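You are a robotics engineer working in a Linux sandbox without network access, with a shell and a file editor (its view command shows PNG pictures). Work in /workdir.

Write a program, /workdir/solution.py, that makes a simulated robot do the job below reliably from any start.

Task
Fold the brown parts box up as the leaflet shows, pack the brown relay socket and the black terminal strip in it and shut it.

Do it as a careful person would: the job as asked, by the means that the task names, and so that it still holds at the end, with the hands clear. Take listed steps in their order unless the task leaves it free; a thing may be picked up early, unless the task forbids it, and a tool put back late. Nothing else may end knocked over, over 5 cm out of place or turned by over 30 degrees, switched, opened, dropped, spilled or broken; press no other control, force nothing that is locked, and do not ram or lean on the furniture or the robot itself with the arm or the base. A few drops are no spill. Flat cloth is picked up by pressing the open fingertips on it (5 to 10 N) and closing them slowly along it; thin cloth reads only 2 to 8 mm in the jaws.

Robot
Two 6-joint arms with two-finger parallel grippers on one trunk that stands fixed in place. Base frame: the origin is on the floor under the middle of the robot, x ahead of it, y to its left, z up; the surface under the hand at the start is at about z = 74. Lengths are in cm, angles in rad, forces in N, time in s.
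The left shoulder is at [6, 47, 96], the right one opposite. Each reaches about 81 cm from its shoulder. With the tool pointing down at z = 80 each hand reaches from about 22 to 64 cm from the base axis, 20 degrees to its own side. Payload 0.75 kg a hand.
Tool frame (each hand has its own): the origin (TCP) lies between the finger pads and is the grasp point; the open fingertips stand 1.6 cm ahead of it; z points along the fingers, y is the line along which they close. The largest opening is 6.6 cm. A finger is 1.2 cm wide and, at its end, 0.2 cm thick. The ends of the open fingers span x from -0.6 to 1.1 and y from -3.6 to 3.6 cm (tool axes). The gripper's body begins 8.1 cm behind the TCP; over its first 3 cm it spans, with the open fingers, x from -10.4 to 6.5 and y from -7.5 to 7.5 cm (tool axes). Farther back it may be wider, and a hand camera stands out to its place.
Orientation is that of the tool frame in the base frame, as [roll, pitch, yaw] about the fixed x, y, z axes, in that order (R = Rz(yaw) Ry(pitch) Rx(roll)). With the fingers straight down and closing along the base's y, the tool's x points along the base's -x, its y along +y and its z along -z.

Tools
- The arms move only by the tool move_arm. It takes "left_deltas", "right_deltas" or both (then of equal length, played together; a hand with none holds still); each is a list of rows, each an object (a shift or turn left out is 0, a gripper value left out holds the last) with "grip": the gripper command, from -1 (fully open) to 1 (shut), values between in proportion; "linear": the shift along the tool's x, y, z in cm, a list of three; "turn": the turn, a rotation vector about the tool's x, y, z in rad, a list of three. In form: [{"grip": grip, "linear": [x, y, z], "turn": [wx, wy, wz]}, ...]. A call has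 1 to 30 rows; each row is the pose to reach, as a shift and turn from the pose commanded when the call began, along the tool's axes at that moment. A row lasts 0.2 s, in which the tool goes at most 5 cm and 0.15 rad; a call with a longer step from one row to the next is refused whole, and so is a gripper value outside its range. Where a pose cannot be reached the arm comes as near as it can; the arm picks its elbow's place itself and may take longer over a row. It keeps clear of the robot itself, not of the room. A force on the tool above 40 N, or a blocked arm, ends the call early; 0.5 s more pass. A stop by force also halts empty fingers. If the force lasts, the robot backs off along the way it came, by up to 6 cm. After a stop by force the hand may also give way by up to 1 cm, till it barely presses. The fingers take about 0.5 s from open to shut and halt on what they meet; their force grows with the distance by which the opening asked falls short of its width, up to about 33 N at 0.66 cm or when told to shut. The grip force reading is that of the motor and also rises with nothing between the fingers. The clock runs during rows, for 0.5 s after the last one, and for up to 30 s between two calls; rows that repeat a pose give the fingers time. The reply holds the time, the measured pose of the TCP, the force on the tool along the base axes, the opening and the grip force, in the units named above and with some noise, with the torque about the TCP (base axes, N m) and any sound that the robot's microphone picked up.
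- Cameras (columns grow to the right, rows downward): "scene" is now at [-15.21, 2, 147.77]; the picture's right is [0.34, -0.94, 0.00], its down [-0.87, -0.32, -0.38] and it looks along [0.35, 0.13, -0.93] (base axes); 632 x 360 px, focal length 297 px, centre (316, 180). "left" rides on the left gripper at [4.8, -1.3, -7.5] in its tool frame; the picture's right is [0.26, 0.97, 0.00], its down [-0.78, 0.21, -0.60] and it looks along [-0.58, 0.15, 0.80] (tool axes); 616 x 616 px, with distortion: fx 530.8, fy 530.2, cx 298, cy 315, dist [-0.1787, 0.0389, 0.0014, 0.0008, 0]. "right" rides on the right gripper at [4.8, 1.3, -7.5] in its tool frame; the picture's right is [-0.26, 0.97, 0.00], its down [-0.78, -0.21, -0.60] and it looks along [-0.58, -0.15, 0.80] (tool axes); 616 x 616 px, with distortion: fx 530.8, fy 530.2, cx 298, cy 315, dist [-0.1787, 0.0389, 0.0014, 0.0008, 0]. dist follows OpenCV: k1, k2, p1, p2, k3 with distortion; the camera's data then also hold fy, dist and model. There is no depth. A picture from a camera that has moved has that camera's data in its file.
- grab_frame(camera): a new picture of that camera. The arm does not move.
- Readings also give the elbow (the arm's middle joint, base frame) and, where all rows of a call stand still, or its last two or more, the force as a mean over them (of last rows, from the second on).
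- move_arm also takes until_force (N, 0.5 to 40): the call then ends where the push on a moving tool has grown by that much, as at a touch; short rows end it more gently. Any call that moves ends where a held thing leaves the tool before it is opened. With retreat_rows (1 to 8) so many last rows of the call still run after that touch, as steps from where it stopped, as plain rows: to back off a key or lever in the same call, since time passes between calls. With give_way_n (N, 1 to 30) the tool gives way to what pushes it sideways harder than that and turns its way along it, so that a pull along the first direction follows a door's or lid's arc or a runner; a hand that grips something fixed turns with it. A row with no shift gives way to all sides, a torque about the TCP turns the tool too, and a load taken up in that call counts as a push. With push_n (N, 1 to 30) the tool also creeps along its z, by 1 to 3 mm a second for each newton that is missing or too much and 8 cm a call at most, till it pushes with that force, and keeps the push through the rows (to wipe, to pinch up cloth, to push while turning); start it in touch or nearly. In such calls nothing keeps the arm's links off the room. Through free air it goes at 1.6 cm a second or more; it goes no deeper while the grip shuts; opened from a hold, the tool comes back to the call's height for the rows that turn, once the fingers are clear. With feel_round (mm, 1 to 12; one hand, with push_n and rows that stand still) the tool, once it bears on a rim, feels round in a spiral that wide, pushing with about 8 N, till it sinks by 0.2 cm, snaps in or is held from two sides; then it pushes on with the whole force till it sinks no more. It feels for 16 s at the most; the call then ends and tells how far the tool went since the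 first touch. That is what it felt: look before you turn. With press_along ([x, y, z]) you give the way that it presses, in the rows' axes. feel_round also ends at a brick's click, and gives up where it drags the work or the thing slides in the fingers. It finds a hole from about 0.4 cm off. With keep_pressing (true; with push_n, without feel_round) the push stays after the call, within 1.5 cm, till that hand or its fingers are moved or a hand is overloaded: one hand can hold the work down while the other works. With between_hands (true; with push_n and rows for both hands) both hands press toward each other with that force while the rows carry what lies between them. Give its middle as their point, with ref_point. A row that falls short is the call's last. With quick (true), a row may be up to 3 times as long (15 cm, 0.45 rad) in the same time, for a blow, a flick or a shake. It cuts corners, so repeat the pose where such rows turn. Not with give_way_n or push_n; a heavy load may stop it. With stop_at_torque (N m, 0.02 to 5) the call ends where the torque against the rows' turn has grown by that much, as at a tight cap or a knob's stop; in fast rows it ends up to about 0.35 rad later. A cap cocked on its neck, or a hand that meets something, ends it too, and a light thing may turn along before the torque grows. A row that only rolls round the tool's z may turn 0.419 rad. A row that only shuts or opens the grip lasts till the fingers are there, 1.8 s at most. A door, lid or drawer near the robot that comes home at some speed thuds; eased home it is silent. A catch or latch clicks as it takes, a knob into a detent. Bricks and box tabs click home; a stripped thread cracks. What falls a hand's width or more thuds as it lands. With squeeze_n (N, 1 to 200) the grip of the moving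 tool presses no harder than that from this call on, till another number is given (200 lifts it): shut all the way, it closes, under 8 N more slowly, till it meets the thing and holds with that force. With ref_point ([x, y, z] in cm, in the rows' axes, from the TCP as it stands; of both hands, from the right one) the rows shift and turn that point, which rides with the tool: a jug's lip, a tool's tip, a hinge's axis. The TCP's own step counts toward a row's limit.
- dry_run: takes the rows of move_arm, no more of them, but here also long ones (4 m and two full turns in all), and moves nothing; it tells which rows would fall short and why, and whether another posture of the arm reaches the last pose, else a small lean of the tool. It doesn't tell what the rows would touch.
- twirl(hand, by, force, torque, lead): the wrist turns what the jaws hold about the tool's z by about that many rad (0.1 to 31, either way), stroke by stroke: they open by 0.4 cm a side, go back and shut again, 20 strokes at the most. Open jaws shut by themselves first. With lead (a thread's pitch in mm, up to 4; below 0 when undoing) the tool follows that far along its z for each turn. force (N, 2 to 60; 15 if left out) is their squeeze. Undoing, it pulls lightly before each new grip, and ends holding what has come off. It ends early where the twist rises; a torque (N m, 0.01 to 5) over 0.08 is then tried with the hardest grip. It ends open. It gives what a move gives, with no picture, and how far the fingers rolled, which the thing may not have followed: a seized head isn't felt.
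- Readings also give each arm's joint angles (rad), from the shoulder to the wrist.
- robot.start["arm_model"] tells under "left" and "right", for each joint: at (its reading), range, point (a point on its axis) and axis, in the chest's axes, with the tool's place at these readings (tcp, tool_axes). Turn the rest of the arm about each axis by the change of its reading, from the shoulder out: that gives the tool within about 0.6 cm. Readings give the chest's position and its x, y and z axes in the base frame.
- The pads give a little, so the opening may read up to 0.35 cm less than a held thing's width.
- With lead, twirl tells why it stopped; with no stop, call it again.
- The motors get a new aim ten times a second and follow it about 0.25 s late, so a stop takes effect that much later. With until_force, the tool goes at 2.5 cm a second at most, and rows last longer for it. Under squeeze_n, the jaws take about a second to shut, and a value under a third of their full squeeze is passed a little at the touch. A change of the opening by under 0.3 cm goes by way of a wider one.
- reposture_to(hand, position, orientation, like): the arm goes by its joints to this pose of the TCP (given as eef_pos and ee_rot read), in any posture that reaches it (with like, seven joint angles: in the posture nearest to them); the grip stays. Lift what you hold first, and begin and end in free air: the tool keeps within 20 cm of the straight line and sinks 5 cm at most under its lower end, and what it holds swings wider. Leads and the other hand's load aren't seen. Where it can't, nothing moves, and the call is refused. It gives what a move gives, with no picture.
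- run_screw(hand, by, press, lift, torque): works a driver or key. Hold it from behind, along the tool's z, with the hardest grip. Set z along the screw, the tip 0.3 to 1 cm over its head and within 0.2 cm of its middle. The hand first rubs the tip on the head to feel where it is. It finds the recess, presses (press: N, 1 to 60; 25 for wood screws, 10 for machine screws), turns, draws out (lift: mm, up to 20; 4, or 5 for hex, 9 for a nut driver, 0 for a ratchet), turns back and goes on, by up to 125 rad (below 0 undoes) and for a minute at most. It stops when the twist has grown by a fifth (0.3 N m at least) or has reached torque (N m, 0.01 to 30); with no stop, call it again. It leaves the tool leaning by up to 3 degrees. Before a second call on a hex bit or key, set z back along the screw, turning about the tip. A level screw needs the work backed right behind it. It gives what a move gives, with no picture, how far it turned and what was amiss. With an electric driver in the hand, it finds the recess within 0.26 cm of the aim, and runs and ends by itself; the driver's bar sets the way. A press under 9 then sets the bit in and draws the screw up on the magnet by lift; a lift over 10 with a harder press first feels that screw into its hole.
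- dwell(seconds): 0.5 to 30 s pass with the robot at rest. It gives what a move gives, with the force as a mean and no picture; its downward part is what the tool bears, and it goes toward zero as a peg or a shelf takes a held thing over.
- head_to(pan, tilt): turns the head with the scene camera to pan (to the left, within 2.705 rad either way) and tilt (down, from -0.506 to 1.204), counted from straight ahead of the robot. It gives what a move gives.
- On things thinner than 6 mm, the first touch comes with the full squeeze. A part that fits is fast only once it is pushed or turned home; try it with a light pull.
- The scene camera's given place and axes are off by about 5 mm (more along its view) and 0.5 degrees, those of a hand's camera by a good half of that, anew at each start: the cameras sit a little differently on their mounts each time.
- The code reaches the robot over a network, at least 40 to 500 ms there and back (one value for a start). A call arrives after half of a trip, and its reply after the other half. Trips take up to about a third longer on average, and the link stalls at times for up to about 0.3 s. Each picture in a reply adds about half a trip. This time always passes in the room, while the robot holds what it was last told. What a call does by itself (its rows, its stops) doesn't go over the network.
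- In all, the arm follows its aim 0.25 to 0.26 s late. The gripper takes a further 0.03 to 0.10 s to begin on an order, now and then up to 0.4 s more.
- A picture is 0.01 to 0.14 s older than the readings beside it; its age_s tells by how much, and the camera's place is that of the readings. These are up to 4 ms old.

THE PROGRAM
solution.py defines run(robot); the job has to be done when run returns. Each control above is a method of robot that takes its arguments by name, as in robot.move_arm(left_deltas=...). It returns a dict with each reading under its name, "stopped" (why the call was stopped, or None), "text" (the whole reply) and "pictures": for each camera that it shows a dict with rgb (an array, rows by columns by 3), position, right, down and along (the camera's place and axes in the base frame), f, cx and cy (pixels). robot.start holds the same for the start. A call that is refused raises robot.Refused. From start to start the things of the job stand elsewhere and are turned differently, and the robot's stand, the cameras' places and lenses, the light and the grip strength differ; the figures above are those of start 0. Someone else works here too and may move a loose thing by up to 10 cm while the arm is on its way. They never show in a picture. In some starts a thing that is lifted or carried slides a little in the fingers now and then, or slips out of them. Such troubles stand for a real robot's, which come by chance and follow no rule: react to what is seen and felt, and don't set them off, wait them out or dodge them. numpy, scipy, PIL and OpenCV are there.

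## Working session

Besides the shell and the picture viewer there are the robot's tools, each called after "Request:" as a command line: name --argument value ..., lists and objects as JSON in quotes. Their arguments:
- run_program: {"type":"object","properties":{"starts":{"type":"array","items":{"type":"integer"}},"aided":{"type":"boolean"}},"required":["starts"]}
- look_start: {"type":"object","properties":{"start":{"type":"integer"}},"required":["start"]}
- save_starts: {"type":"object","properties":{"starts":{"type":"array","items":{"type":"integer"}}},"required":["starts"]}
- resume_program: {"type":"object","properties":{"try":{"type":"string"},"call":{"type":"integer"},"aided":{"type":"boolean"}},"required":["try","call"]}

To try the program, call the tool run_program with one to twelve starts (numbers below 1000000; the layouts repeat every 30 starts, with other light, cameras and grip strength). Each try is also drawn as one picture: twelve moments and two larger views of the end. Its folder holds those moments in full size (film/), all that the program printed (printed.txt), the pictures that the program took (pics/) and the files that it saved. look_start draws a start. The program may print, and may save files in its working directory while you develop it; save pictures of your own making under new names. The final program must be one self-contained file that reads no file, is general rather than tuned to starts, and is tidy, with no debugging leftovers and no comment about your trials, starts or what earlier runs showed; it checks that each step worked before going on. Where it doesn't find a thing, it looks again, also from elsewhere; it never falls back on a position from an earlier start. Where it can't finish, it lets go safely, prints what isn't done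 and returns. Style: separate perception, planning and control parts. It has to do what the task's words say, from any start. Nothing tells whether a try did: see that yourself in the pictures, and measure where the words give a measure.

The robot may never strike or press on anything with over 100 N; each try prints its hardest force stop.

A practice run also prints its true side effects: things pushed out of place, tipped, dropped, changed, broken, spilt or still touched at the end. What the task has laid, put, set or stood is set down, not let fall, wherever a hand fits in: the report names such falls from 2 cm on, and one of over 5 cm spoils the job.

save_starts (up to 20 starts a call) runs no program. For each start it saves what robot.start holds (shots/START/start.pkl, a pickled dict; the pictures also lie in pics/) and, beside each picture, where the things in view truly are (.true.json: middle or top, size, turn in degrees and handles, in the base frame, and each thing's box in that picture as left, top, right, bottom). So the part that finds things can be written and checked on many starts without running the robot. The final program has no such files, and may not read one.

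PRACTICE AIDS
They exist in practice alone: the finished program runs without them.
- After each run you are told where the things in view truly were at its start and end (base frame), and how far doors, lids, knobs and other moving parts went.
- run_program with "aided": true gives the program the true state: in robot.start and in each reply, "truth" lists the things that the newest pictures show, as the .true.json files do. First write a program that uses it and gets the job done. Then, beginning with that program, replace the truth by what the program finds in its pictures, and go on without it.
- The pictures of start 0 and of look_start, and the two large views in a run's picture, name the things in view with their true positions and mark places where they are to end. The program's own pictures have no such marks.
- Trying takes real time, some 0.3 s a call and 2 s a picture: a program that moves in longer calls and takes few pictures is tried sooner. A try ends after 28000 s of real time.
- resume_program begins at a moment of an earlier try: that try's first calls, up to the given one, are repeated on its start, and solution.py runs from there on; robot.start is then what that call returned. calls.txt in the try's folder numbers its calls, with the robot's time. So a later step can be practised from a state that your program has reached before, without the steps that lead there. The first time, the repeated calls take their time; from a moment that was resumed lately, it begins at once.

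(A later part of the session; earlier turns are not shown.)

```bash
cd /workdir; ls; cat src/a_base.py
```

```text
dev
pics
runs
shots
solution.py
src
start0
tmp
import math
import re

import cv2
import numpy as np
from scipy import ndimage
from scipy.optimize import least_squares
from scipy.spatial.transform import Rotation

# ======================================================================
# Geometry (cm, N, s; angles of folds and leans in degrees)
# ======================================================================

UP = np.array([0.0, 0.0, 1.0])
NONE = np.zeros(3)
TABLE = 74.0
CARD = 0.3
OPEN = 6.6


def unit(v):
    v = np.asarray(v, float)
    return v / np.linalg.norm(v)


def sin(deg):
    return math.sin(math.radians(deg))


def cos(deg):
    return math.cos(math.radians(deg))


def wrap(deg, period=360.0):
    return (deg + period / 2) % period - period / 2


def rodrigues(axis, rad):
    x, y, z = axis
    c, s = math.cos(rad), math.sin(rad)
    k = 1 - c
    return np.array([[c + x * x * k, x * y * k - z * s, x * z * k + y * s],
                     [y * x * k + z * s, c + y * y * k, y * z * k - x * s],
                     [z * x * k - y * s, z * y * k + x * s, c + z * z * k]])


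def turn(axis, deg):
    return rodrigues(axis, math.radians(deg))


def exp_rot(v):
    angle = math.sqrt(v[0] ** 2 + v[1] ** 2 + v[2] ** 2)
    return rodrigues(np.asarray(v) / angle, angle) if angle > 1e-14 else np.eye(3)


def log_rot(rot):
    return Rotation.from_matrix(rot).as_rotvec()


def nearest_rot(matrix):
    u, _, v = np.linalg.svd(matrix)
    return u @ v


def upright(x_axis):
    """Tool orientation with the fingers straight down and the tool's x along x_axis."""
    x = unit([x_axis[0], x_axis[1], 0.0])
    return np.column_stack([x, np.cross(-UP, x), -UP])


def leaned(rot, toward, deg):
    """rot with the gripper's body leaned by deg toward a horizontal direction."""
    return turn(unit(np.cross(UP, toward)), deg) @ rot


def _panels():
    """The blank: name -> (parent, point on the crease, outward direction, outline).

    Its frame lies in the middle of the base: u points to the front wall, w = z x u.
    """
    def strip(u0, w0, u1, w1):
        return [(u0, -w0), (u1, -w1), (u1, w1), (u0, w0)]

    panels = {
        'base': (None, None, None, strip(-7.7, 9.15, 7.65, 9.15)),
        'front': ('base', (7.65, 0), (1, 0), strip(7.65, 9.25, 13.15, 9.25)),
        'top': ('front', (13.15, 0), (1, 0), strip(13.15, 9.1, 13.8, 9.0)),
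        'inner': ('top', (13.8, 0), (1, 0), strip(13.8, 8.88, 19.25, 8.62)),
        'back': ('base', (-7.7, 0), (-1, 0), strip(-7.7, 9.25, -13.2, 9.25)),
        'lid': ('back', (-13.2, 0), (-1, 0), strip(-13.2, 8.6, -27.4, 8.6)),
        'flap': ('lid', (-27.4, 0), (-1, 0), strip(-27.4, 8.3, -32.15, 7.05)),
    }
    ear = [(7.3, 9.5), (13.33, 9.5), (13.33, 13.5), (11.3, 14.48), (7.3, 14.48)]
    wing = [(-13.68, 8.6), (-14.27, 10.12), (-15.3, 11.3), (-16.9, 12.46), (-18.92, 13.41),
            (-24.95, 13.42), (-26.8, 8.6)]
    for s in (1, -1):
        panels['side', s] = ('base', (0, 9.15 * s), (0, s),
                             [(-7.3, 9.15 * s), (7.3, 9.15 * s), (7.3, 14.68 * s), (-7.3, 14.68 * s)])
        panels['wing', s] = ('lid', (0, 8.6 * s), (0, s), [(u, w * s) for u, w in wing])
        for e in (1, -1):
            panels['ear', s, e] = (('side', s), (7.3 * e, 0), (e, 0), [(u * e, w * s) for u, w in ear])
    return panels


PANELS = _panels()
NEAR, FAR = 1, -1      # sign of w
FRONT, BACK = 1, -1    # sign of u


class Box:
    """Where the box lies and how far each crease is folded."""

    def __init__(self, x, y, heading, folds=None):
        self.x, self.y, self.heading = float(x), float(y), float(heading)
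        self.folds = dict(folds) if folds else {name: 0.0 for name in PANELS if name != 'base'}
        self.rot = turn(UP, self.heading)
        self.U, self.W = self.rot[:, 0], self.rot[:, 1]
        self.origin = np.array([self.x, self.y, TABLE])

    def placed(self, x, y, heading):
        return Box(x, y, heading, self.folds)

    def folded(self, folds):
        return Box(self.x, self.y, self.heading, {**self.folds, **folds})

    def at(self, u, w, z):
        return self.origin + self.rot @ np.array([u, w, z], float)

    def frames(self):
        """For each panel (rot, shift) from flat coordinates (z = 0 in mid card) to the base frame."""
        frames = {'base': (self.rot, self.origin + CARD / 2 * UP)}
        for name, (parent, point, out, _) in PANELS.items():
            if parent:
                rot, shift = frames[parent]
                fold = turn((out[1], -out[0], 0), self.folds[name])
                pivot = np.array([point[0], point[1], 0.0])
                frames[name] = (rot @ fold, shift + rot @ (pivot - fold @ pivot))
        return frames

    def point(self, panel, u, w, z=0.0):
        rot, shift = self.frames()[panel]
        return rot @ np.array([u, w, z], float) + shift


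JOINTS = [0, 1, 3, 4, 5, 6]


class Kinematics:
    """An arm's chain, in terms of its joint readings; offsets say how far the true angles differ."""

    def __init__(self, model, offsets=0.0):
        chest = np.array([0, 0, 96.0])
        self.model = model
        self.home = np.array(model['at'])[JOINTS] - offsets
        self.limits = np.array(model['range'])[JOINTS]
        self.points = np.array(model['point'])[JOINTS] + chest
        self.axes = np.array([unit(model['axis'][j]) for j in JOINTS])
        self.tcp = np.array(model['tcp']) + chest
        self.tool = nearest_rot(np.array(model['tool_axes']).T)
        self.shoulder = self.points[1]

    def chain(self, q):
        """TCP, tool orientation, and the joints' axes and places."""
        rot, shift, axes, points = np.eye(3), np.zeros(3), [], []
        for axis, point, angle in zip(self.axes, self.points, q - self.home):
            axes.append(rot @ axis)
            points.append(rot @ point + shift)
            step = rodrigues(axis, angle)
            shift = shift + rot @ (point - step @ point)
            rot = rot @ step
        return rot @ self.tcp + shift, rot @ self.tool, np.array(axes), np.array(points)

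    def forward(self, q):
        pos, rot, axes, points = self.chain(q)
        return pos, rot, np.vstack([np.cross(axes, pos - points).T, axes.T])

    def inverse(self, pos, rot, q):
        """Joint angles near q for a pose, and whether they reach it."""
        q = np.array(q, float)
        weight = np.array([1, 1, 1, 20, 20, 20.0])
        for _ in range(40):
            p, r, jac = self.forward(q)
            error = np.r_[pos - p, log_rot(rot @ r.T)] * weight
            if np.linalg.norm(error) < 2e-3:
                break
            jac = jac * weight[:, None]
            step = np.linalg.solve(jac.T @ jac + 0.3 * np.eye(6), jac.T @ error)
            q = np.clip(q + step * min(1, 0.4 / np.abs(step).max()), *self.limits.T)
        return q, np.linalg.norm(error) < 0.05 and q[2] > 0.15

    def posture(self, pos, rot):
        """The plainest joint angles for a pose (wrist least twisted), or None if it is out of reach."""
        reach = pos - 20 * rot[:, 2] - self.shoulder
        rest = self.tcp - self.shoulder
        swing = math.atan2(reach[1], reach[0]) - math.atan2(rest[1], rest[0])
        found = []
        for twist, roll in ((0, 0), (0, 2.2), (0, -2.2), (1.3, -1.3), (-1.3, 1.3)):
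            q, reached = self.inverse(pos, rot, [self.home[0] + swing * self.axes[0][2], 0.6, 1.7, twist, 0.7, roll])
            if reached:
                found.append(q)
                if abs(q[3]) < 1.6 and abs(q[5]) < 2.7:
                    break
        return min(found, key=lambda q: abs(q[3]) + 3 * max(0, abs(q[5]) - 2.7), default=None)
```

```bash
cd /workdir; cat src/c_control.py; cat dev/wrap.py; cat dev/mk.py
```

```text
# ======================================================================
# Control
# ======================================================================

class Trouble(Exception):
    """A step did not go as it should."""


class Way:
    """A waypoint: TCP pose, opening, and the force that the fingertips are to exert there."""

    def __init__(self, pos, rot, gap, force=NONE):
        self.pos, self.rot, self.gap, self.force = np.asarray(pos, float), rot, gap, force

    def but(self, shift=NONE, gap=None, force=None):
        return Way(self.pos + shift, self.rot, self.gap if gap is None else gap,
                   self.force if force is None else force)

    def tip(self, toward=None):
        return self.pos + tip_offset(self.rot, self.gap, toward)

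    def turned(self, pivot, rot):
        return Way(pivot + rot @ (self.pos - pivot), rot @ self.rot, self.gap, self.force)


def tip_offset(rot, gap, toward=None):
    """From the TCP to the tip of the finger on the side `toward` (None: midway between the tips)."""
    side = 0.0 if toward is None else np.sign(rot[:, 1] @ toward)
    return rot @ np.array([0.27, side * gap / 2, 1.6])


def tip_at(point, rot, gap, toward=None, force=NONE):
    return Way(point - tip_offset(rot, gap, toward), rot, gap, force)


def interpolate(start, ways, step):
    rows = []
    for way in ways:
        spin = log_rot(start.rot.T @ way.rot)
        count = max(1, math.ceil(max(np.linalg.norm(way.pos - start.pos) / step, np.linalg.norm(spin) / 0.125,
                                     abs(way.gap - start.gap) / 2.2) - 1e-6))
        push = np.linalg.norm(way.force - start.force)
        count = max(count, math.ceil((np.linalg.norm(way.pos - start.pos) + 0.35 * push) / 3.6))
        for t in np.arange(1, count + 1) / count:
            rows.append(Way(start.pos + t * (way.pos - start.pos), start.rot @ exp_rot(t * spin),
                            start.gap + t * (way.gap - start.gap), start.force + t * (way.force - start.force)))
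        start = way
    return rows


class Arm:
    """One arm. Its commands lead the wanted pose by the joints' friction and by the wanted force."""

    FRICTION_LOW = np.array([-3, -16, -9, -4, -4, -6]) * 1e-3
    FRICTION_HIGH = np.array([3, 9, 10, 4, 2, 6]) * 1e-3
    STIFFNESS = np.array([85, 220, 220, 25, 55, 10]) * 100.0   # N cm / rad

    def __init__(self, body, name):
        self.body, self.name = body, name
        self.nominal = self.kin = Kinematics(body.reading['arm_model'][name])
        self.way = Way(NONE, np.eye(3), OPEN)
        self.resync()

    def read(self, key):
        return self.body.reading[f'{self.name}_{key}']

    def read_pose(self):
        return np.array(self.read('eef_pos')), Rotation.from_euler('xyz', self.read('ee_rot')).as_matrix()

    def measured_joints(self):
        return self.nominal.inverse(*self.read_pose(), np.array(self.read('joint angles'))[JOINTS])[0]

    def measured(self):
        return Way(*self.kin.forward(self.measured_joints())[:2], self.read('finger_gap'))

    def resync(self):
        self.way = self.measured().but(gap=self.way.gap)
        self.command = self.read_pose()
        self.q = self.measured_joints()
        self.lead = np.zeros(6)

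    def calibrate(self, offsets):
        self.kin = Kinematics(self.nominal.model, offsets)
        self.way = Way(*self.kin.forward(self.q)[:2], self.way.gap, self.way.force)

    def solve(self, rows):
        """Joint angles along rows, or None if one of them is out of reach."""
        q, path = self.q, []
        for way in rows:
            q, reached = self.kin.inverse(way.pos, way.rot, q)
            if not reached:
                return None
            path.append(q)
        return path

    def deltas(self, rows, joints):
        pos0, rot0 = self.command
        deltas = []
        for way, q in zip(rows, joints):
            self.lead = np.clip(self.lead + 3 * (q - self.q), self.FRICTION_LOW, self.FRICTION_HIGH)
            jac = self.kin.forward(q)[2]
            torque = jac[:3].T @ way.force + jac[3:].T @ np.cross(1.6 * way.rot[:, 2], way.force)
            aim = np.clip(q + self.lead + torque / self.STIFFNESS, *self.kin.limits.T)
            pos, rot, _ = self.nominal.forward(aim)
            deltas.append({'grip': float(np.clip(1 - 2 * way.gap / OPEN, -1, 1)),
                           'linear': (rot0.T @ (pos - pos0)).tolist(), 'turn': log_rot(rot0.T @ rot).tolist()})
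            self.command, self.way, self.q = (pos, rot), way, q
        return deltas

    def go(self, *ways, step=3.5, rest=0, **options):
        rows = interpolate(self.way, ways, step)
        self.body.play({self: rows + rows[-1:] * rest}, **options)

    def route(self, way):
        """Rows to a far pose, along a straight line in joint space."""
        goal = self.kin.posture(way.pos, way.rot)
        if goal is None:
            raise Trouble(f'the {self.name} hand cannot reach')
        fine = [self.kin.forward(q)[:2] for q in np.linspace(self.q, goal, 21)]
        pace = max(max(np.linalg.norm(b[0] - a[0]) / 3.8, np.linalg.norm(log_rot(a[1].T @ b[1])) / 0.135)
                   for a, b in zip(fine, fine[1:]))
        count = max(1, math.ceil(20 * max(pace, np.abs(goal - self.q).max() / 20 / 0.25)))
        return [Way(*self.kin.forward(q)[:2], way.gap) for q in np.linspace(self.q, goal, count + 1)[1:]]

    def travel(self, way, *then, step=3.5):
        self.body.play({self: self.route(way) + interpolate(way, then, step)})

    def settle(self, tolerance=0.15):
        """Take out what the joints' friction has left of the way."""
        for _ in range(2):
            if np.linalg.norm(self.measured().pos - self.way.pos) < tolerance:
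                return
            miss = self.q - self.measured_joints()
            lead = np.where(miss > 0, np.maximum(self.lead + miss, 0.8 * self.FRICTION_HIGH),
                            np.minimum(self.lead + miss, 0.8 * self.FRICTION_LOW))
            self.lead = np.where(np.abs(miss) < 0.0008, self.lead, lead)
            self.go(self.way)

    def press(self, way, force, **options):
        """Come down on what lies at way and bear on it with that force."""
        self.go(way.but(force=-force * UP), step=0.5, rest=1, **options)
        height = self.measured().pos[2] - way.pos[2]
        if abs(height) > 0.15:
            self.go(self.way.but(shift=height * UP))
        return height


class Body:
    """The robot with both arms; plays rows and keeps the last readings."""

    def __init__(self, robot):
        self.robot, self.reading = robot, robot.start
        self.left, self.right = Arm(self, 'left'), Arm(self, 'right')

    def play(self, rows, **options):
        count = max(len(r) for r in rows.values())
        rows = {arm: r + r[-1:] * (count - len(r)) for arm, r in rows.items()}
        joints = {arm: arm.solve(r) for arm, r in rows.items()}
        for arm in rows:
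            if joints[arm] is None:
                raise Trouble(f'the {arm.name} hand cannot reach')
        for k in range(0, count, 30):
            deltas = {f'{arm.name}_deltas': arm.deltas(rows[arm][k:k + 30], joints[arm][k:k + 30]) for arm in rows}
            self.reading = self.robot.move_arm(**deltas, **options)
            stopped = self.reading['stopped']
            if stopped or 'out of reach' in self.reading['text']:
                for arm in rows:
                    arm.resync()
                if stopped and 'left the tool' in stopped:
                    done = min(count - 1, k + int(re.search(r'row (\d+)', self.reading['text']).group(1)))
                    return self.play({arm: interpolate(arm.way, r[done:], 3.8) for arm, r in rows.items()}, **options)
                raise Trouble(f'a move ended early: {stopped or "out of reach"}')

    def both(self, left, right, step=3.5, **options):
        self.play({self.left: interpolate(self.left.way, left, step),
                   self.right: interpolate(self.right.way, right, step)}, **options)

    def wait(self, seconds):
        self.reading = self.robot.dwell(seconds=seconds)


# ---------------- development harness (not part of the final program) ----------------
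import pickle, base64, json, time as _time
np.set_printoptions(precision=2, suppress=True, linewidth=200)
FAKE = False
RESUME = None
TN = {'right side': ('side', 1), 'left side': ('side', -1), 'right front ear': ('ear', 1, 1), 'left front ear': ('ear', -1, 1),
      'right back ear': ('ear', 1, -1), 'left back ear': ('ear', -1, -1), 'front wall': 'front', 'wall top': 'top', 'inner wall': 'inner',
      'back wall': 'back', 'lid': 'lid', 'right lid wing': ('wing', 1), 'left lid wing': ('wing', -1), 'lid flap': 'flap'}
def short(k):
    return k[:2] if isinstance(k, str) else k[0][0] + 'NF'[k[1] < 0] + ('fb'[k[2] < 0] if len(k) > 2 else '')
class Spy:
    def __init__(s, robot):
        s.r = robot; s.start = robot.start; s.n = 0; s.T = {}; s.k = 0; s.Refused = robot.Refused; s.t = 0; s.take(robot.start); s.fresh = {}
    def take(s, r):
        t = r.get('truth'); t = t['things'] if isinstance(t, dict) else t or []
        s.fresh = {x['name']: x for x in t}; s.T.update(s.fresh)
    def __getattr__(s, name):
        f = getattr(s.r, name)
        def call(**kw):
            r = f(**kw); s.n += 1; s.t = r.get('t', s.t)
            if name == 'grab_frame': s.take(r)
            else:
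                s.last = r
                extra = [l for l in r['text'].split('\n') if l and not l.startswith(('t:', 'left_', 'right_', 'chest', 'head', 'truth')) and 'joints allow' not in l]
                extra = [l for l in extra if 'stops so far' not in l or 'stopped' in l]
                if extra and name == 'move_arm': print(f'  >>[{s.n}]', ' | '.join(extra)[:250])
            return r
        return call
    def true_box(s, old=None):
        t = s.T['brown parts box']; b = Box(t['centre'][0], t['centre'][1], t['yaw'] - 90, old.folds if old else None)
        b.heading = wrap(b.heading)
        for n, x in s.fresh.items():
            if n[16:] in TN: b.folds[TN[n[16:]]] = x['now']
        return b
    def snap(s, cam, tag, old=None):
        r = s.grab_frame(camera=cam); s.k += 1
        if FAKE: return old
        pickle.dump({'pic': r['pictures'][cam], 'truth': list(s.fresh.values()), 'tag': tag, 'cam': cam, 'all': s.T,
                     'read': {k: v for k, v in s.last.items() if k not in ('pictures', 'truth')}}, open(f'p{s.k:03d}.pkl', 'wb'))
        b = s.true_box(old); seen = {TN.get(n[16:]) for n in s.fresh}; t = s.T['brown parts box']
        print(f'#{s.k} t{s.t:.0f} {tag}: ({b.x:.1f},{b.y:.1f},{b.heading:.0f}' + (f',tilt{t["tilt"]}' if t['tilt'] else '') + ')',
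              ' '.join(f'{short(k)}={v:.0f}' for k, v in b.folds.items() if abs(v) > 1.5 and k in seen))
        return b
def rep(arm, tag=''):
    m = arm.measured()
    print(f"  {tag} {arm.name[0]} e{m.pos - arm.way.pos} r{np.degrees(log_rot(m.rot @ arm.way.rot.T)).round(1)} F{arm.read('wrist_force')} g{m.gap}")
def save_state(job, stage):
    spy = job.body.robot; job.body.robot = None; rd = job.body.reading
    job.body.reading = {k: v for k, v in rd.items() if k not in ('pictures', 'truth')}
    st = dump_state(job)
    job.body.robot = spy; job.body.reading = rd
    if not FAKE: pickle.dump((st, stage, spy.n, spy.T, spy.k), open(f'state_{stage}.pkl', 'wb'))
    print(f'== {stage} call {spy.n} t{spy.t:.0f}')
def dump_state(job):
    import io
    class P(pickle.Pickler):
        def reducer_override(s, o):
            if isinstance(o, type) and globals().get(o.__name__) is o and o.__module__ == Box.__module__: return eval, (o.__name__,)
            return NotImplemented
    f = io.BytesIO(); P(f).dump(job); return f.getvalue()
def load_state(robot):
    import io
    class U(pickle.Unpickler):
        def find_class(s, m, n):
            return (lambda name: globals()[name]) if n == 'eval' else super().find_class(m, n)
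    st, stage, n, T, k = pickle.loads(base64.b64decode(RESUME))
    job = U(io.BytesIO(st)).load(); spy = Spy(robot); spy.T = T; spy.k = k; spy.n = n; spy.last = job.body.reading; job.body.robot = spy
    return job, stage
# build solution.py: mk.py file... [resume=RUN:stage]
import sys,glob,base64,pickle
fs=[a for a in sys.argv[1:] if '=' not in a]; s=''.join(open(f).read() for f in fs)
for a in sys.argv[1:]:
    if a.startswith('resume='):
        run,stage=a[7:].split(':'); d=glob.glob(f'/workdir/runs/{run}*')[0]; raw=open(f'{d}/state_{stage}.pkl','rb').read()
        s+=f'\nRESUME={base64.b64encode(raw)!r}\n'; print('resume',d.split('/')[-1],'call',pickle.loads(raw)[2])
open('/workdir/solution.py','w').write(s)
```

```bash
cd /workdir; cat dev/x1.py; cat dev/dry.py; cat dev/fr1.py; cat dev/show.py
```

```text
class Job:
    def __init__(s, robot):
        s.body = Body(robot); s.box = robot.true_box(); s.y = -19.0
        if not FAKE:
            s.body.right.calibrate(np.radians([0.05,-0.63,1.25,1.79,-2.65,0.97])); s.body.left.calibrate(np.radians([0.99,0.07,0.02,-1.12,-1.82,2.11]))
    def see(s, tag, cam='scene'):
        s.box = s.body.robot.snap(cam, tag, s.box)
    def hold_way(s, u, w, x, lean, gap):
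        return tip_at(s.box.at(u, w, CARD + 0.3 * abs(sin(lean))), leaned(upright(x), x, lean), gap)
    def hold(s, arm, way, force=15):
        arm.travel(way.but(8 * UP), way.but(0.8 * UP)); arm.settle(0.3); arm.press(way, force)
    def lift(s, arm, by=9):
        arm.go(arm.way.but(0.6 * UP, force=NONE), arm.way.but(by * UP, force=NONE))
    def drag(s, arm, x, y, heading):
        b = s.box; goal = b.placed(x, y, heading); way = arm.way
        spun = way.turned(way.tip(), goal.rot @ b.rot.T)
        end = way.turned(b.origin, goal.rot @ b.rot.T).but(goal.origin - b.origin)
        pull = way.force + 0.5 * abs(way.force[2]) * unit(end.pos - spun.pos)
        arm.go(spun, spun.but(force=pull), end.but(force=pull), end.but(force=pull), end, step=1.5)
        s.box = goal; rep(arm, 'drag')
    def move(s, x, y, heading, u=-5):
        R = s.body.right
        s.hold(R, s.hold_way(u, 0, -s.box.U, 0, OPEN), 9); s.drag(R, x, y, heading); s.lift(R); s.see('moved')
    def park(s, u=15):
        s.body.left.travel(s.hold_way(u, 0, s.box.U, 40, 4.5).but(8 * UP))
    def pick(s, arm, crease, out, length, rot, angle=36, gap=OPEN):
        rot = leaned(rot, out, 2.1); axis = np.cross(out, UP)
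        down = tip_at(crease + (length + 0.4) * out, rot, gap, out)
        arm.travel(down.but(8 * UP), down.but(0.8 * UP)); arm.settle(); h = arm.press(down.but(0.1 * UP), 16); rep(arm, f'down {h:.2f}')
        arm.go(arm.way.but(gap=length - 0.65), squeeze_n=12); rep(arm, 'squeeze')
        pivot = arm.measured().tip(-out); way = arm.way.but(force=-22 * UP)
        arm.go(way, *[way.turned(pivot, turn(axis, a)) for a in np.linspace(3, angle, 8)], step=1); rep(arm, 'up'); s.see('picked', arm.name)
        arm.go(arm.way.but(0.5 * UP, force=NONE), arm.way.but(1.0 * UP, force=NONE), arm.way.but(1.5 * UP, OPEN, NONE), squeeze_n=200, rest=1)
    def side(s, side, dwell):
        L, R = s.body.left, s.body.right; b = s.box; out = side * b.W; u0 = -4.0
        s.pick(R, b.at(u0, side * 9.15, 0), out, 5.53, upright(-b.U))
        rot = leaned(leaned(upright(-b.U), -b.U, 30), out, 4)
        def at(r, z, force=NONE): return tip_at(b.at(u0, side * (9.15 + r), z), rot, OPEN, out, force)
        def edge(a, depth): return at(5.55 * cos(a), max(0, 5.55 * sin(a) - depth), 3 * (-sin(a) * out + cos(a) * UP) - 2 * out)
        R.go(R.way.but(3 * UP)); R.travel(at(6.7, 5)); s.box.folds['side', side] = 16; s.see('again', 'right'); b = s.box
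        s.hold(L, s.hold_way(5.5, -0.5 - 1.5 * side, turn(UP, 15) @ b.U, 40, 4.5)); R.go(at(6.5, 0.45), step=1.5); R.settle(0.2)
        def face(a):
            across = -sin(a) * out + cos(a) * UP
            return at(4.1 * cos(a) + 0.15 * sin(a), 4.1 * sin(a) + 0.15 - 0.15 * cos(a), 4 * across)
        R.go(at(5.4, 0.4), *[edge(a, 1.3) for a in range(20, 80, 8)], *[face(a) for a in range(85, 136, 10)], step=1.0)
        for a, k in ((142, 2), (148, 3), (154, 4), (158, 5)):
            R.go(face(a).but(force=k * face(a).force)); rep(R, f'flat{a}'); s.see('flat', 'right')
        if dwell: s.body.wait(dwell)
        R.go(*[face(a).but(force=NONE) for a in range(140, 89, -15)], at(3, 5), at(3.5, 8))
        s.box.folds['side', side] = 88; s.see('side', 'right')
    def on_panel(s, box, panel, u, w, along, flip, gap):
        rot, shift = box.frames()[panel]; z = rot @ unit([along[0], along[1], 0]); y = flip * rot[:, 2]
        return tip_at(rot @ np.array([u, w, 0]) + shift, np.column_stack([np.cross(y, z), y, z]), gap)
    def carry(s, x, y, heading, side=FAR, u=0):
        R = s.body.right; b = s.box; goal = b.placed(x, y, heading)
        def at(box, gap): return s.on_panel(box, ('side', side), u, side * 12.4, (0, -side), -side, gap)
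        if at(b, 0).rot[:, 0] @ b.U > 0: raise Trouble('flip')
        R.travel(at(b, 3).but(7 * UP), at(b, 3)); R.settle(0.25); R.go(at(b, 0)); rep(R, 'grip')
        R.go(at(goal, 0), step=2); R.settle(0.2); R.go(at(goal, 3), at(goal, 3).but(7 * UP)); s.box = goal; s.see('carried')
    def ear(s, side, end, dwell, top=158):
        arm = s.body.right; name = ('ear', side, end); lean = 24 if (side, end) == (NEAR, FRONT) else 0
        def at(a, gap, tilt=86):
            return s.on_panel(s.box.folded({('side', side): tilt, name: a}), name, end * 11.6, side * 12.4, (end * sin(lean), -side * cos(lean)), -end, gap)
        start = at(0, 3)
        arm.travel(start.but(7 * UP), start); arm.settle(0.25); arm.go(at(0, 0)); rep(arm, 'grip')
        arm.go(*[at(a, 0) for a in np.linspace(0, top, 24)[1:]]); rep(arm, 'round'); s.see('round', arm.name)
        if dwell: s.body.wait(dwell)
        arm.go(*[at(a, 0) for a in np.linspace(top, 95, 10)[1:]]); arm.go(at(95, 3), at(95, 3).but(6 * UP))
        s.box.folds[name] = 88; s.see('ear', arm.name)

    def front_tip(s, a, b, r, w):
        return s.box.folded({'front': a, 'top': b / 2, 'inner': b / 2}).point('inner', 13.8 + r, w, -CARD / 2)

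    def a_place(s):
        L, R = s.body.left, s.body.right
        s.body.robot.head_to(pan=0, tilt=0.9)
        L.travel(Way([30, 25, 98], upright([0, 1, 0]), 4.5)); s.move(34.5, s.y, 90)
    def b_far(s):
        s.park(); s.side(FAR, 3)
    def c_near(s):
        s.lift(s.body.left); s.park(); s.carry(40, s.y, 90); s.side(NEAR, 15)
    def d_ears(s):
        L, R = s.body.left, s.body.right
        s.lift(L); s.park(22); s.carry(36.5, s.y, 90); s.hold(L, s.hold_way(17.5, 0, s.box.U, 42, OPEN))
        s.ear(NEAR, BACK, 0); s.ear(NEAR, FRONT, 2); s.ear(FAR, BACK, 5); s.ear(FAR, FRONT, 2)
    def e_front(s):
        L, R = s.body.left, s.body.right
        s.lift(L); s.park(28); s.carry(30, s.y, 90); b = s.box
        s.pick(R, b.at(13.8, 0, 0), b.U, 5.45, upright(b.W), 40, 6.1); R.go(R.way.but(6 * UP)); s.see('inner')
    def f_raise(s):
        L, R = s.body.left, s.body.right; b = s.box
        s.hold(R, s.hold_way(-2.5, -0.5, b.U, -28, 1.5), 12)
        rot = leaned(upright(b.W), b.U, 28); w = 1.5
        def at(p, force=NONE): return tip_at(p, rot, 0, None, force)
        start = at(b.at(20.5, w, 0.5))
        L.travel(start.but(8 * UP), start); L.settle(0.2)
        L.go(at(b.at(18.8, w, 0.5)), *[at(s.front_tip(a, 14 + 0.8 * a, 4.2, w)) for a in range(10, 51, 10)], step=1); rep(L, 'half'); s.see('half')
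        L.go(*[at(s.front_tip(a, 14 + 0.8 * a, 4.2, w)) for a in range(60, 81, 10)], step=1); rep(L, 'up'); s.see('up')
        s.body.wait(4); L.go(L.way.but(3 * UP + 2 * b.U, force=NONE), L.way.but(7 * UP + 12 * b.U, force=NONE))
        s.box.folds.update(front=45, top=18, inner=18); s.see('raised')
        s.drag(R, 30, s.y + 9, b.heading); s.see('shift')
    def g_roll(s):
        L, R = s.body.left, s.body.right; b = s.box; w = 1.5
        rot = upright(b.W); a0 = b.folds['front']; b0 = b.folds['top'] + b.folds['inner']
        def at(a, c, gap, force=NONE): return tip_at(s.front_tip(a, c, 3.2, w), rot, gap, -b.U, force)
        start = at(a0, b0, 2).but(2.5 * b.U)
        L.travel(start.but(4 * UP), start)
        L.go(at(a0 + 10, b0 + 15, 3), at(68, 75, 5), at(76, 90, 6), at(80, 100, 6.5, -2 * UP), step=1); rep(L, 'flat'); s.see('flat')
        for a, c, g in ((82, 112, 6.2), (83, 125, 5.6), (84, 140, 4.6), (85, 155, 3.4), (87, 168, 2.2)):
            L.go(at(a, c, g, -3 * UP), step=1); rep(L, f'{c}'); s.see(f'{c}')
        L.go(at(90, 180, 0.9), step=1, rest=1); rep(L, '180'); s.see('180')
        L.go(L.way.but(gap=0), rest=2); rep(L, 'pinch'); s.see('pinch')
        L.go(L.way.but(gap=3.5), L.way.but(11 * UP, gap=3.5)); s.see('done'); s.see('done', 'left')


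def run(robot):
    global JOB
    stages = [k for k in sorted(vars(Job)) if k[1] == '_' and k[0] != '_']
    if RESUME:
        JOB, first = load_state(robot); stages = stages[stages.index(first):]
    else:
        JOB = Job(Spy(robot))
    for k in stages:
        save_state(JOB, k)
        if k[0] > LAST: break
        getattr(JOB, k)()
    else: save_state(JOB, 'end')
LAST = 'g'
# offline stand-in: arm follows exactly; catches crashes, unreachable poses, near collisions
import sys,pickle,json,numpy as np,os,io,contextlib
src=open('/workdir/solution.py').read(); G={'__name__':'sol'}; exec(src,G); G['RESUME']=None
from scipy.spatial.transform import Rotation as Rot
G['Arm'].STIFFNESS=G['Arm'].STIFFNESS*1e6; G['Arm'].FRICTION_LOW=G['Arm'].FRICTION_HIGH=np.zeros(6)
n=sys.argv[1]; os.makedirs('/workdir/tmp/dry',exist_ok=True); os.chdir('/workdir/tmp/dry')
BOX={'rail':((-2,2),(-7.5,7.5),(-10.5,-7.8)),'motor':((-2.6,2.6),(-3.4,3.4),(-23,-10.5)),'cam':((4,6.5),(0.1,2.5),(-9.4,-7)),'stalk':((2,5),(0,1.8),(-10.2,-8.8)),'d405':((-11,-7),(-2.5,2.5),(-14,-9.4)),'brk':((-7,-2.5),(-1.5,1.5),(-14.5,-12))}
def grid(b): return np.stack(np.meshgrid(*[np.linspace(a,c,max(2,int((c-a)/1.5)+1)) for a,c in b]),-1).reshape(-1,3)
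PTS={k:grid(b) for k,b in BOX.items()}; NAMES=np.concatenate([[k]*len(v) for k,v in PTS.items()]); ALL=np.vstack(list(PTS.values()))
def fing(g):
    return np.array([[x,s*y,1.6-d] for d in np.arange(0,9.5,1.0) for s in(1,-1) for x in(-.15-.41*min(d,7),.7+.26*min(d,7)) for y in(g/2+.07*d,g/2+.2+.43*min(d,6))])
def sdf(P,b):
    b=np.array(b); d=np.abs(P-b.mean(1))-(b[:,1]-b[:,0])/2; return np.linalg.norm(np.maximum(d,0),axis=1)+np.minimum(d.max(1),0)
FOOT=float(os.environ.get('FOOT',52))
class Fake:
    class Refused(Exception): pass
    def __init__(s):
        s.start=pickle.load(open(f'/workdir/shots/{n}/start.pkl','rb'))
        T={t['name']:t for c in('scene','right','left') for t in json.load(open(f'/workdir/shots/{n}/pics/000_{c}.true.json'))['things']}
        s.start['truth']=list(T.values()); s.cur=dict(s.start); s.K={h:G['Kinematics'](s.start['arm_model'][h]) for h in('left','right')}; s.calls=0
        s.st={h:(np.array(s.cur[h+'_eef_pos']),Rot.from_euler('xyz',s.cur[h+'_ee_rot']).as_matrix(),6.6,np.array(s.cur[h+'_joint angles'])[G['JOINTS']]) for h in s.K}
    def check(s,hs):
        out={}
        def note(k,d,names):
            i=d.argmin(); k=k+':'+names[i]
            if d[i]<out.get(k,9): out[k]=d[i]
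        W={}
        for h,(p,R,g,q) in s.st.items():
            F=fing(g); J=s.K[h].chain(q)[3]; arm=np.linspace(J[3]+(J[3]-J[4])*1.5,J[4],12)
            W[h]=(np.vstack([np.vstack([ALL*[1,1 if h=='right' else -1,1],F])@R.T+p,arm]),np.r_[NAMES,['finger']*len(F),['arm']*12],np.r_[np.zeros(len(ALL)+len(F)),np.full(12,3.5)])
        for h in hs:
            P,N,r=W[h]; o='left' if h=='right' else 'right'; p,R,g,q=s.st[o]; Q=(P-p)@R*[1,1 if o=='right' else -1,1]; nf=N!='finger'
            for k,b in BOX.items(): note(f'{h[0]}~{k}',sdf(Q,b)-r,N)
            note(f'{h[0]}~fing',np.linalg.norm(P[:,None]-W[o][0][W[o][1]=='finger'],axis=2).min(1)-r,N)
            note(f'{h[0]}~arm',np.linalg.norm(P[:,None]-W[o][0][W[o][1]=='arm'],axis=2).min(1)-r-3.5,N)
            note(h[0]+'~plat',sdf(P,((-50,17.5),(-70,70),(78,84)))-r,N); note(h[0]+'~table',(P[:,2]-74-r)[nf],N[nf])
            note(h[0]+'~leaf',np.where(P[:,2]<102,(FOOT+(P[:,2]-74)*19.3/26.5-P[:,0])*.81,9)-r,N)
            job=G.get('JOB')
            if job and job.box:
                for k,(rot,sh) in job.box.frames().items():
                    if abs(rot[2,2])>0.999 and sh[2]<74.3: continue
                    O=np.array(G['PANELS'][k][3]); b=((O[:,0].min(),O[:,0].max()),(O[:,1].min(),O[:,1].max()),(-.15,.15))
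                    note(f'{h[0]}~{G["short"](k)}',(sdf((P-sh)@rot,b)-r)[nf],N[nf])
        return out
    def move_arm(s,**kw):
        s.cur=dict(s.cur,text='',stopped=None); s.calls+=1; hs=[h for h in s.K if h+'_deltas' in kw]; S0=dict(s.st); worst={}
        for i in range(len(kw[hs[0]+'_deltas'])):
            for h in hs:
                r=kw[h+'_deltas'][i]; p0,R0=S0[h][:2]; pp,RR,_,q=s.st[h]
                p=p0+R0@r['linear'];R=R0@G['exp_rot'](r['turn']); q,ok=s.K[h].inverse(p,R,q)
                assert i<30 and np.linalg.norm(p-pp)<=5 and np.linalg.norm(G['log_rot'](RR.T@R))<=0.15,('step',np.linalg.norm(p-pp))
                s.st[h]=(p,R,(1-r['grip'])*3.3,q)
            for k,v in s.check(hs).items(): worst[k]=min(v,worst.get(k,9))
        for h in hs:
            p,R,g,q=s.st[h]; s.cur[h+'_eef_pos']=list(p);s.cur[h+'_ee_rot']=list(Rot.from_matrix(R).as_euler('xyz'));s.cur[h+'_joint angles']=list(np.insert(q,2,0)); s.cur[h+'_finger_gap']=round(g,2)
        bad=sorted([(v,k) for k,v in worst.items() if v<float(os.environ.get('TOL',1.5))])[:4]
        if bad:
            f=sys._getframe(); names=[]
            while f:
                if f.f_globals is G and f.f_code.co_name not in('call','play','go','run','<lambda>'): names.append(f'{f.f_code.co_name}')
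                f=f.f_back
            print('!!',s.calls,'<'.join(names[:2]),' '.join(f'{k}={v:.1f}' for v,k in bad))
        s.cur['t']=round(s.cur['t']+0.2*(i+1)+0.65,1); return s.cur
    def grab_frame(s,camera): return dict(s.start,t=s.cur['t'])
    def head_to(s,**k): return dict(s.cur,text='')
    def dwell(s,seconds): s.cur=dict(s.cur,t=s.cur['t']+seconds); return s.cur
f=Fake(); G['FAKE']=True
o=io.StringIO()
try:
    with contextlib.redirect_stdout(o): G['run'](f)
    end=f"dry ok t {f.cur['t']} calls {f.calls}"
except Exception:
    import traceback; end=''.join(l for l in traceback.format_exc().splitlines(True) if 'File' in l or not l.startswith(' '))[-600:]
print('\n'.join(l for l in o.getvalue().split('\n') if l.startswith(('!!','==')) or len(sys.argv)>2)); print(end)
import sys,glob,pickle
exec(open('/workdir/src/a_base.py').read()); np.set_printoptions(precision=1,suppress=True,linewidth=200)
W,H=260,150; img=np.full((6*H,6*W,3),255,np.uint8); r=0
for d in sorted(glob.glob('runs/026_*')):
    log,model=pickle.load(open(d+'/log.pkl','rb')); st=pickle.load(open(f"shots/{d.split('start')[1]}/start.pkl",'rb'))
    for h in('left','right'):
        K=Kinematics(model[h]); L=[l for l in log if l[0]==h]; E=np.array([l[4]-l[1] for l in L])*1e3; D=np.array([l[1]-l[2] for l in L]); M=np.array([l[4]-l[3] for l in L])
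        T=[];G=[]; p0=np.array(st[h+'_eef_pos'])
        for l in L:
            p,R,ax,pt=K.chain(l[4]); ms=[((pt[1]+pt[2])/2,.8,1),((pt[2]+pt[4])/2,.9,2),((pt[4]*.6+p*.4),.9,5)]
            T.append([sum(m*9.8*np.cross((x-pt[j])/100,-UP)@ax[j] for x,m,k in ms if k>=j) for j in range(6)])
            B=np.eye(6); B[:3,3:]=np.cross(np.eye(3),p-p0).T; G.append(np.linalg.solve(K.forward(l[4])[2],B)*1e3)
        T=np.array(T); G=np.array(G); out=[]; OK=(np.abs(M)>0.01)&(np.sign(M)==np.sign(D))&(np.abs(np.array([l[4][4] for l in L]))>0.3)[:,None]; S=np.sign(D)
        A=[];y=[]
        for j in range(6):
            for i in np.flatnonzero(OK[:,j]):
                a=np.zeros(24); a[:6]=G[i,j]; a[6+3*j:9+3*j]=T[i,j],-S[i,j],-S[i,j]*abs(T[i,j]); A.append(a); y.append(E[i,j])
        x=np.linalg.lstsq(np.vstack([A,np.diag([0]*6+[.5,.01,1]*6)]),np.r_[y,np.zeros(24)],rcond=None)[0]; E=E-G@x[:6]
        for j in range(6):
            ok=OK[:,j]; s=S[ok,j]; A=np.c_[T[ok,j],-s,-s*np.abs(T[ok,j])]; c=x[6+3*j:9+3*j]; out.append(f'{c} ±{(A@c-E[ok,j]).std():.1f}')
            for t,e,sg in zip(T[ok,j],E[ok,j],s): cv2.circle(img,(int(j*W+W/2+t/[1,12,8,2,2,1][j]*W/2),int(r*H+H/2-e*2.2)),2,(0,0,255) if sg>0 else (255,0,0),-1)
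            cv2.line(img,(j*W,r*H+H//2),(j*W+W-9,r*H+H//2),(0,0,0)); cv2.line(img,(j*W+W//2,r*H+9),(j*W+W//2,r*H+H-9),(0,0,0))
        print(d[-7:],h[0],'mm',x[:3]*10,'mrad',x[3:6]*1e3,st[h+'_ee_rot'],'\n  ',' '.join(out)); r+=1
cv2.imwrite('tmp/s.png',img)
import sys,glob,pickle,numpy as np,cv2
d=sorted(glob.glob('/workdir/runs/*'))[-1] if sys.argv[1]=='-' else glob.glob(f'/workdir/runs/{sys.argv[1]}*')[0]
fs=sorted(glob.glob(d+'/p[0-9]*.pkl'))
if len(sys.argv)>2:
    ids=[]
    for a in sys.argv[2:]:
        ids+=list(range(int(a.split('-')[0]),int(a.split('-')[-1])+1))
    fs=[f for f in fs if int(f[-7:-4]) in ids]
S=400; ims=[]
sys.path.insert(0,'/workdir/dev'); from vis import project
for f in fs:
    D=pickle.load(open(f,'rb')); im=D['pic']['rgb']
    if D['cam']=='scene':
        t=[x for x in D['truth'] or [] if x['name'].startswith('brown parts box') and 'centre' in x]
        c=np.array(D['centre']) if 'centre' in D else np.mean([x['centre'] for x in t],0) if t else np.array([38,-10,74])
        u,v=project(D['pic'],c+[0,0,5]).astype(int); u=int(np.clip(u,90,632-90)); v=int(np.clip(v,90,270))
        im=cv2.resize(im[v-90:v+90,u-90:u+90],(S,S),interpolation=cv2.INTER_CUBIC)
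    else: im=cv2.resize(np.rot90(im,2).copy(),(S,S),interpolation=cv2.INTER_AREA)
    im=(255*(im/255.)**0.8).astype(np.uint8).copy()
    cv2.putText(im,f"{int(f[-7:-4])} {D['cam'][0]} {D['tag']}",(4,18),0,0.6,(255,0,0),2); ims.append(im)
n=min(4,len(ims))
while len(ims)%n: ims.append(ims[0]*0)
cv2.imwrite('/workdir/tmp/s.png',np.vstack([np.hstack(ims[i:i+n]) for i in range(0,len(ims),n)])[...,::-1])
```

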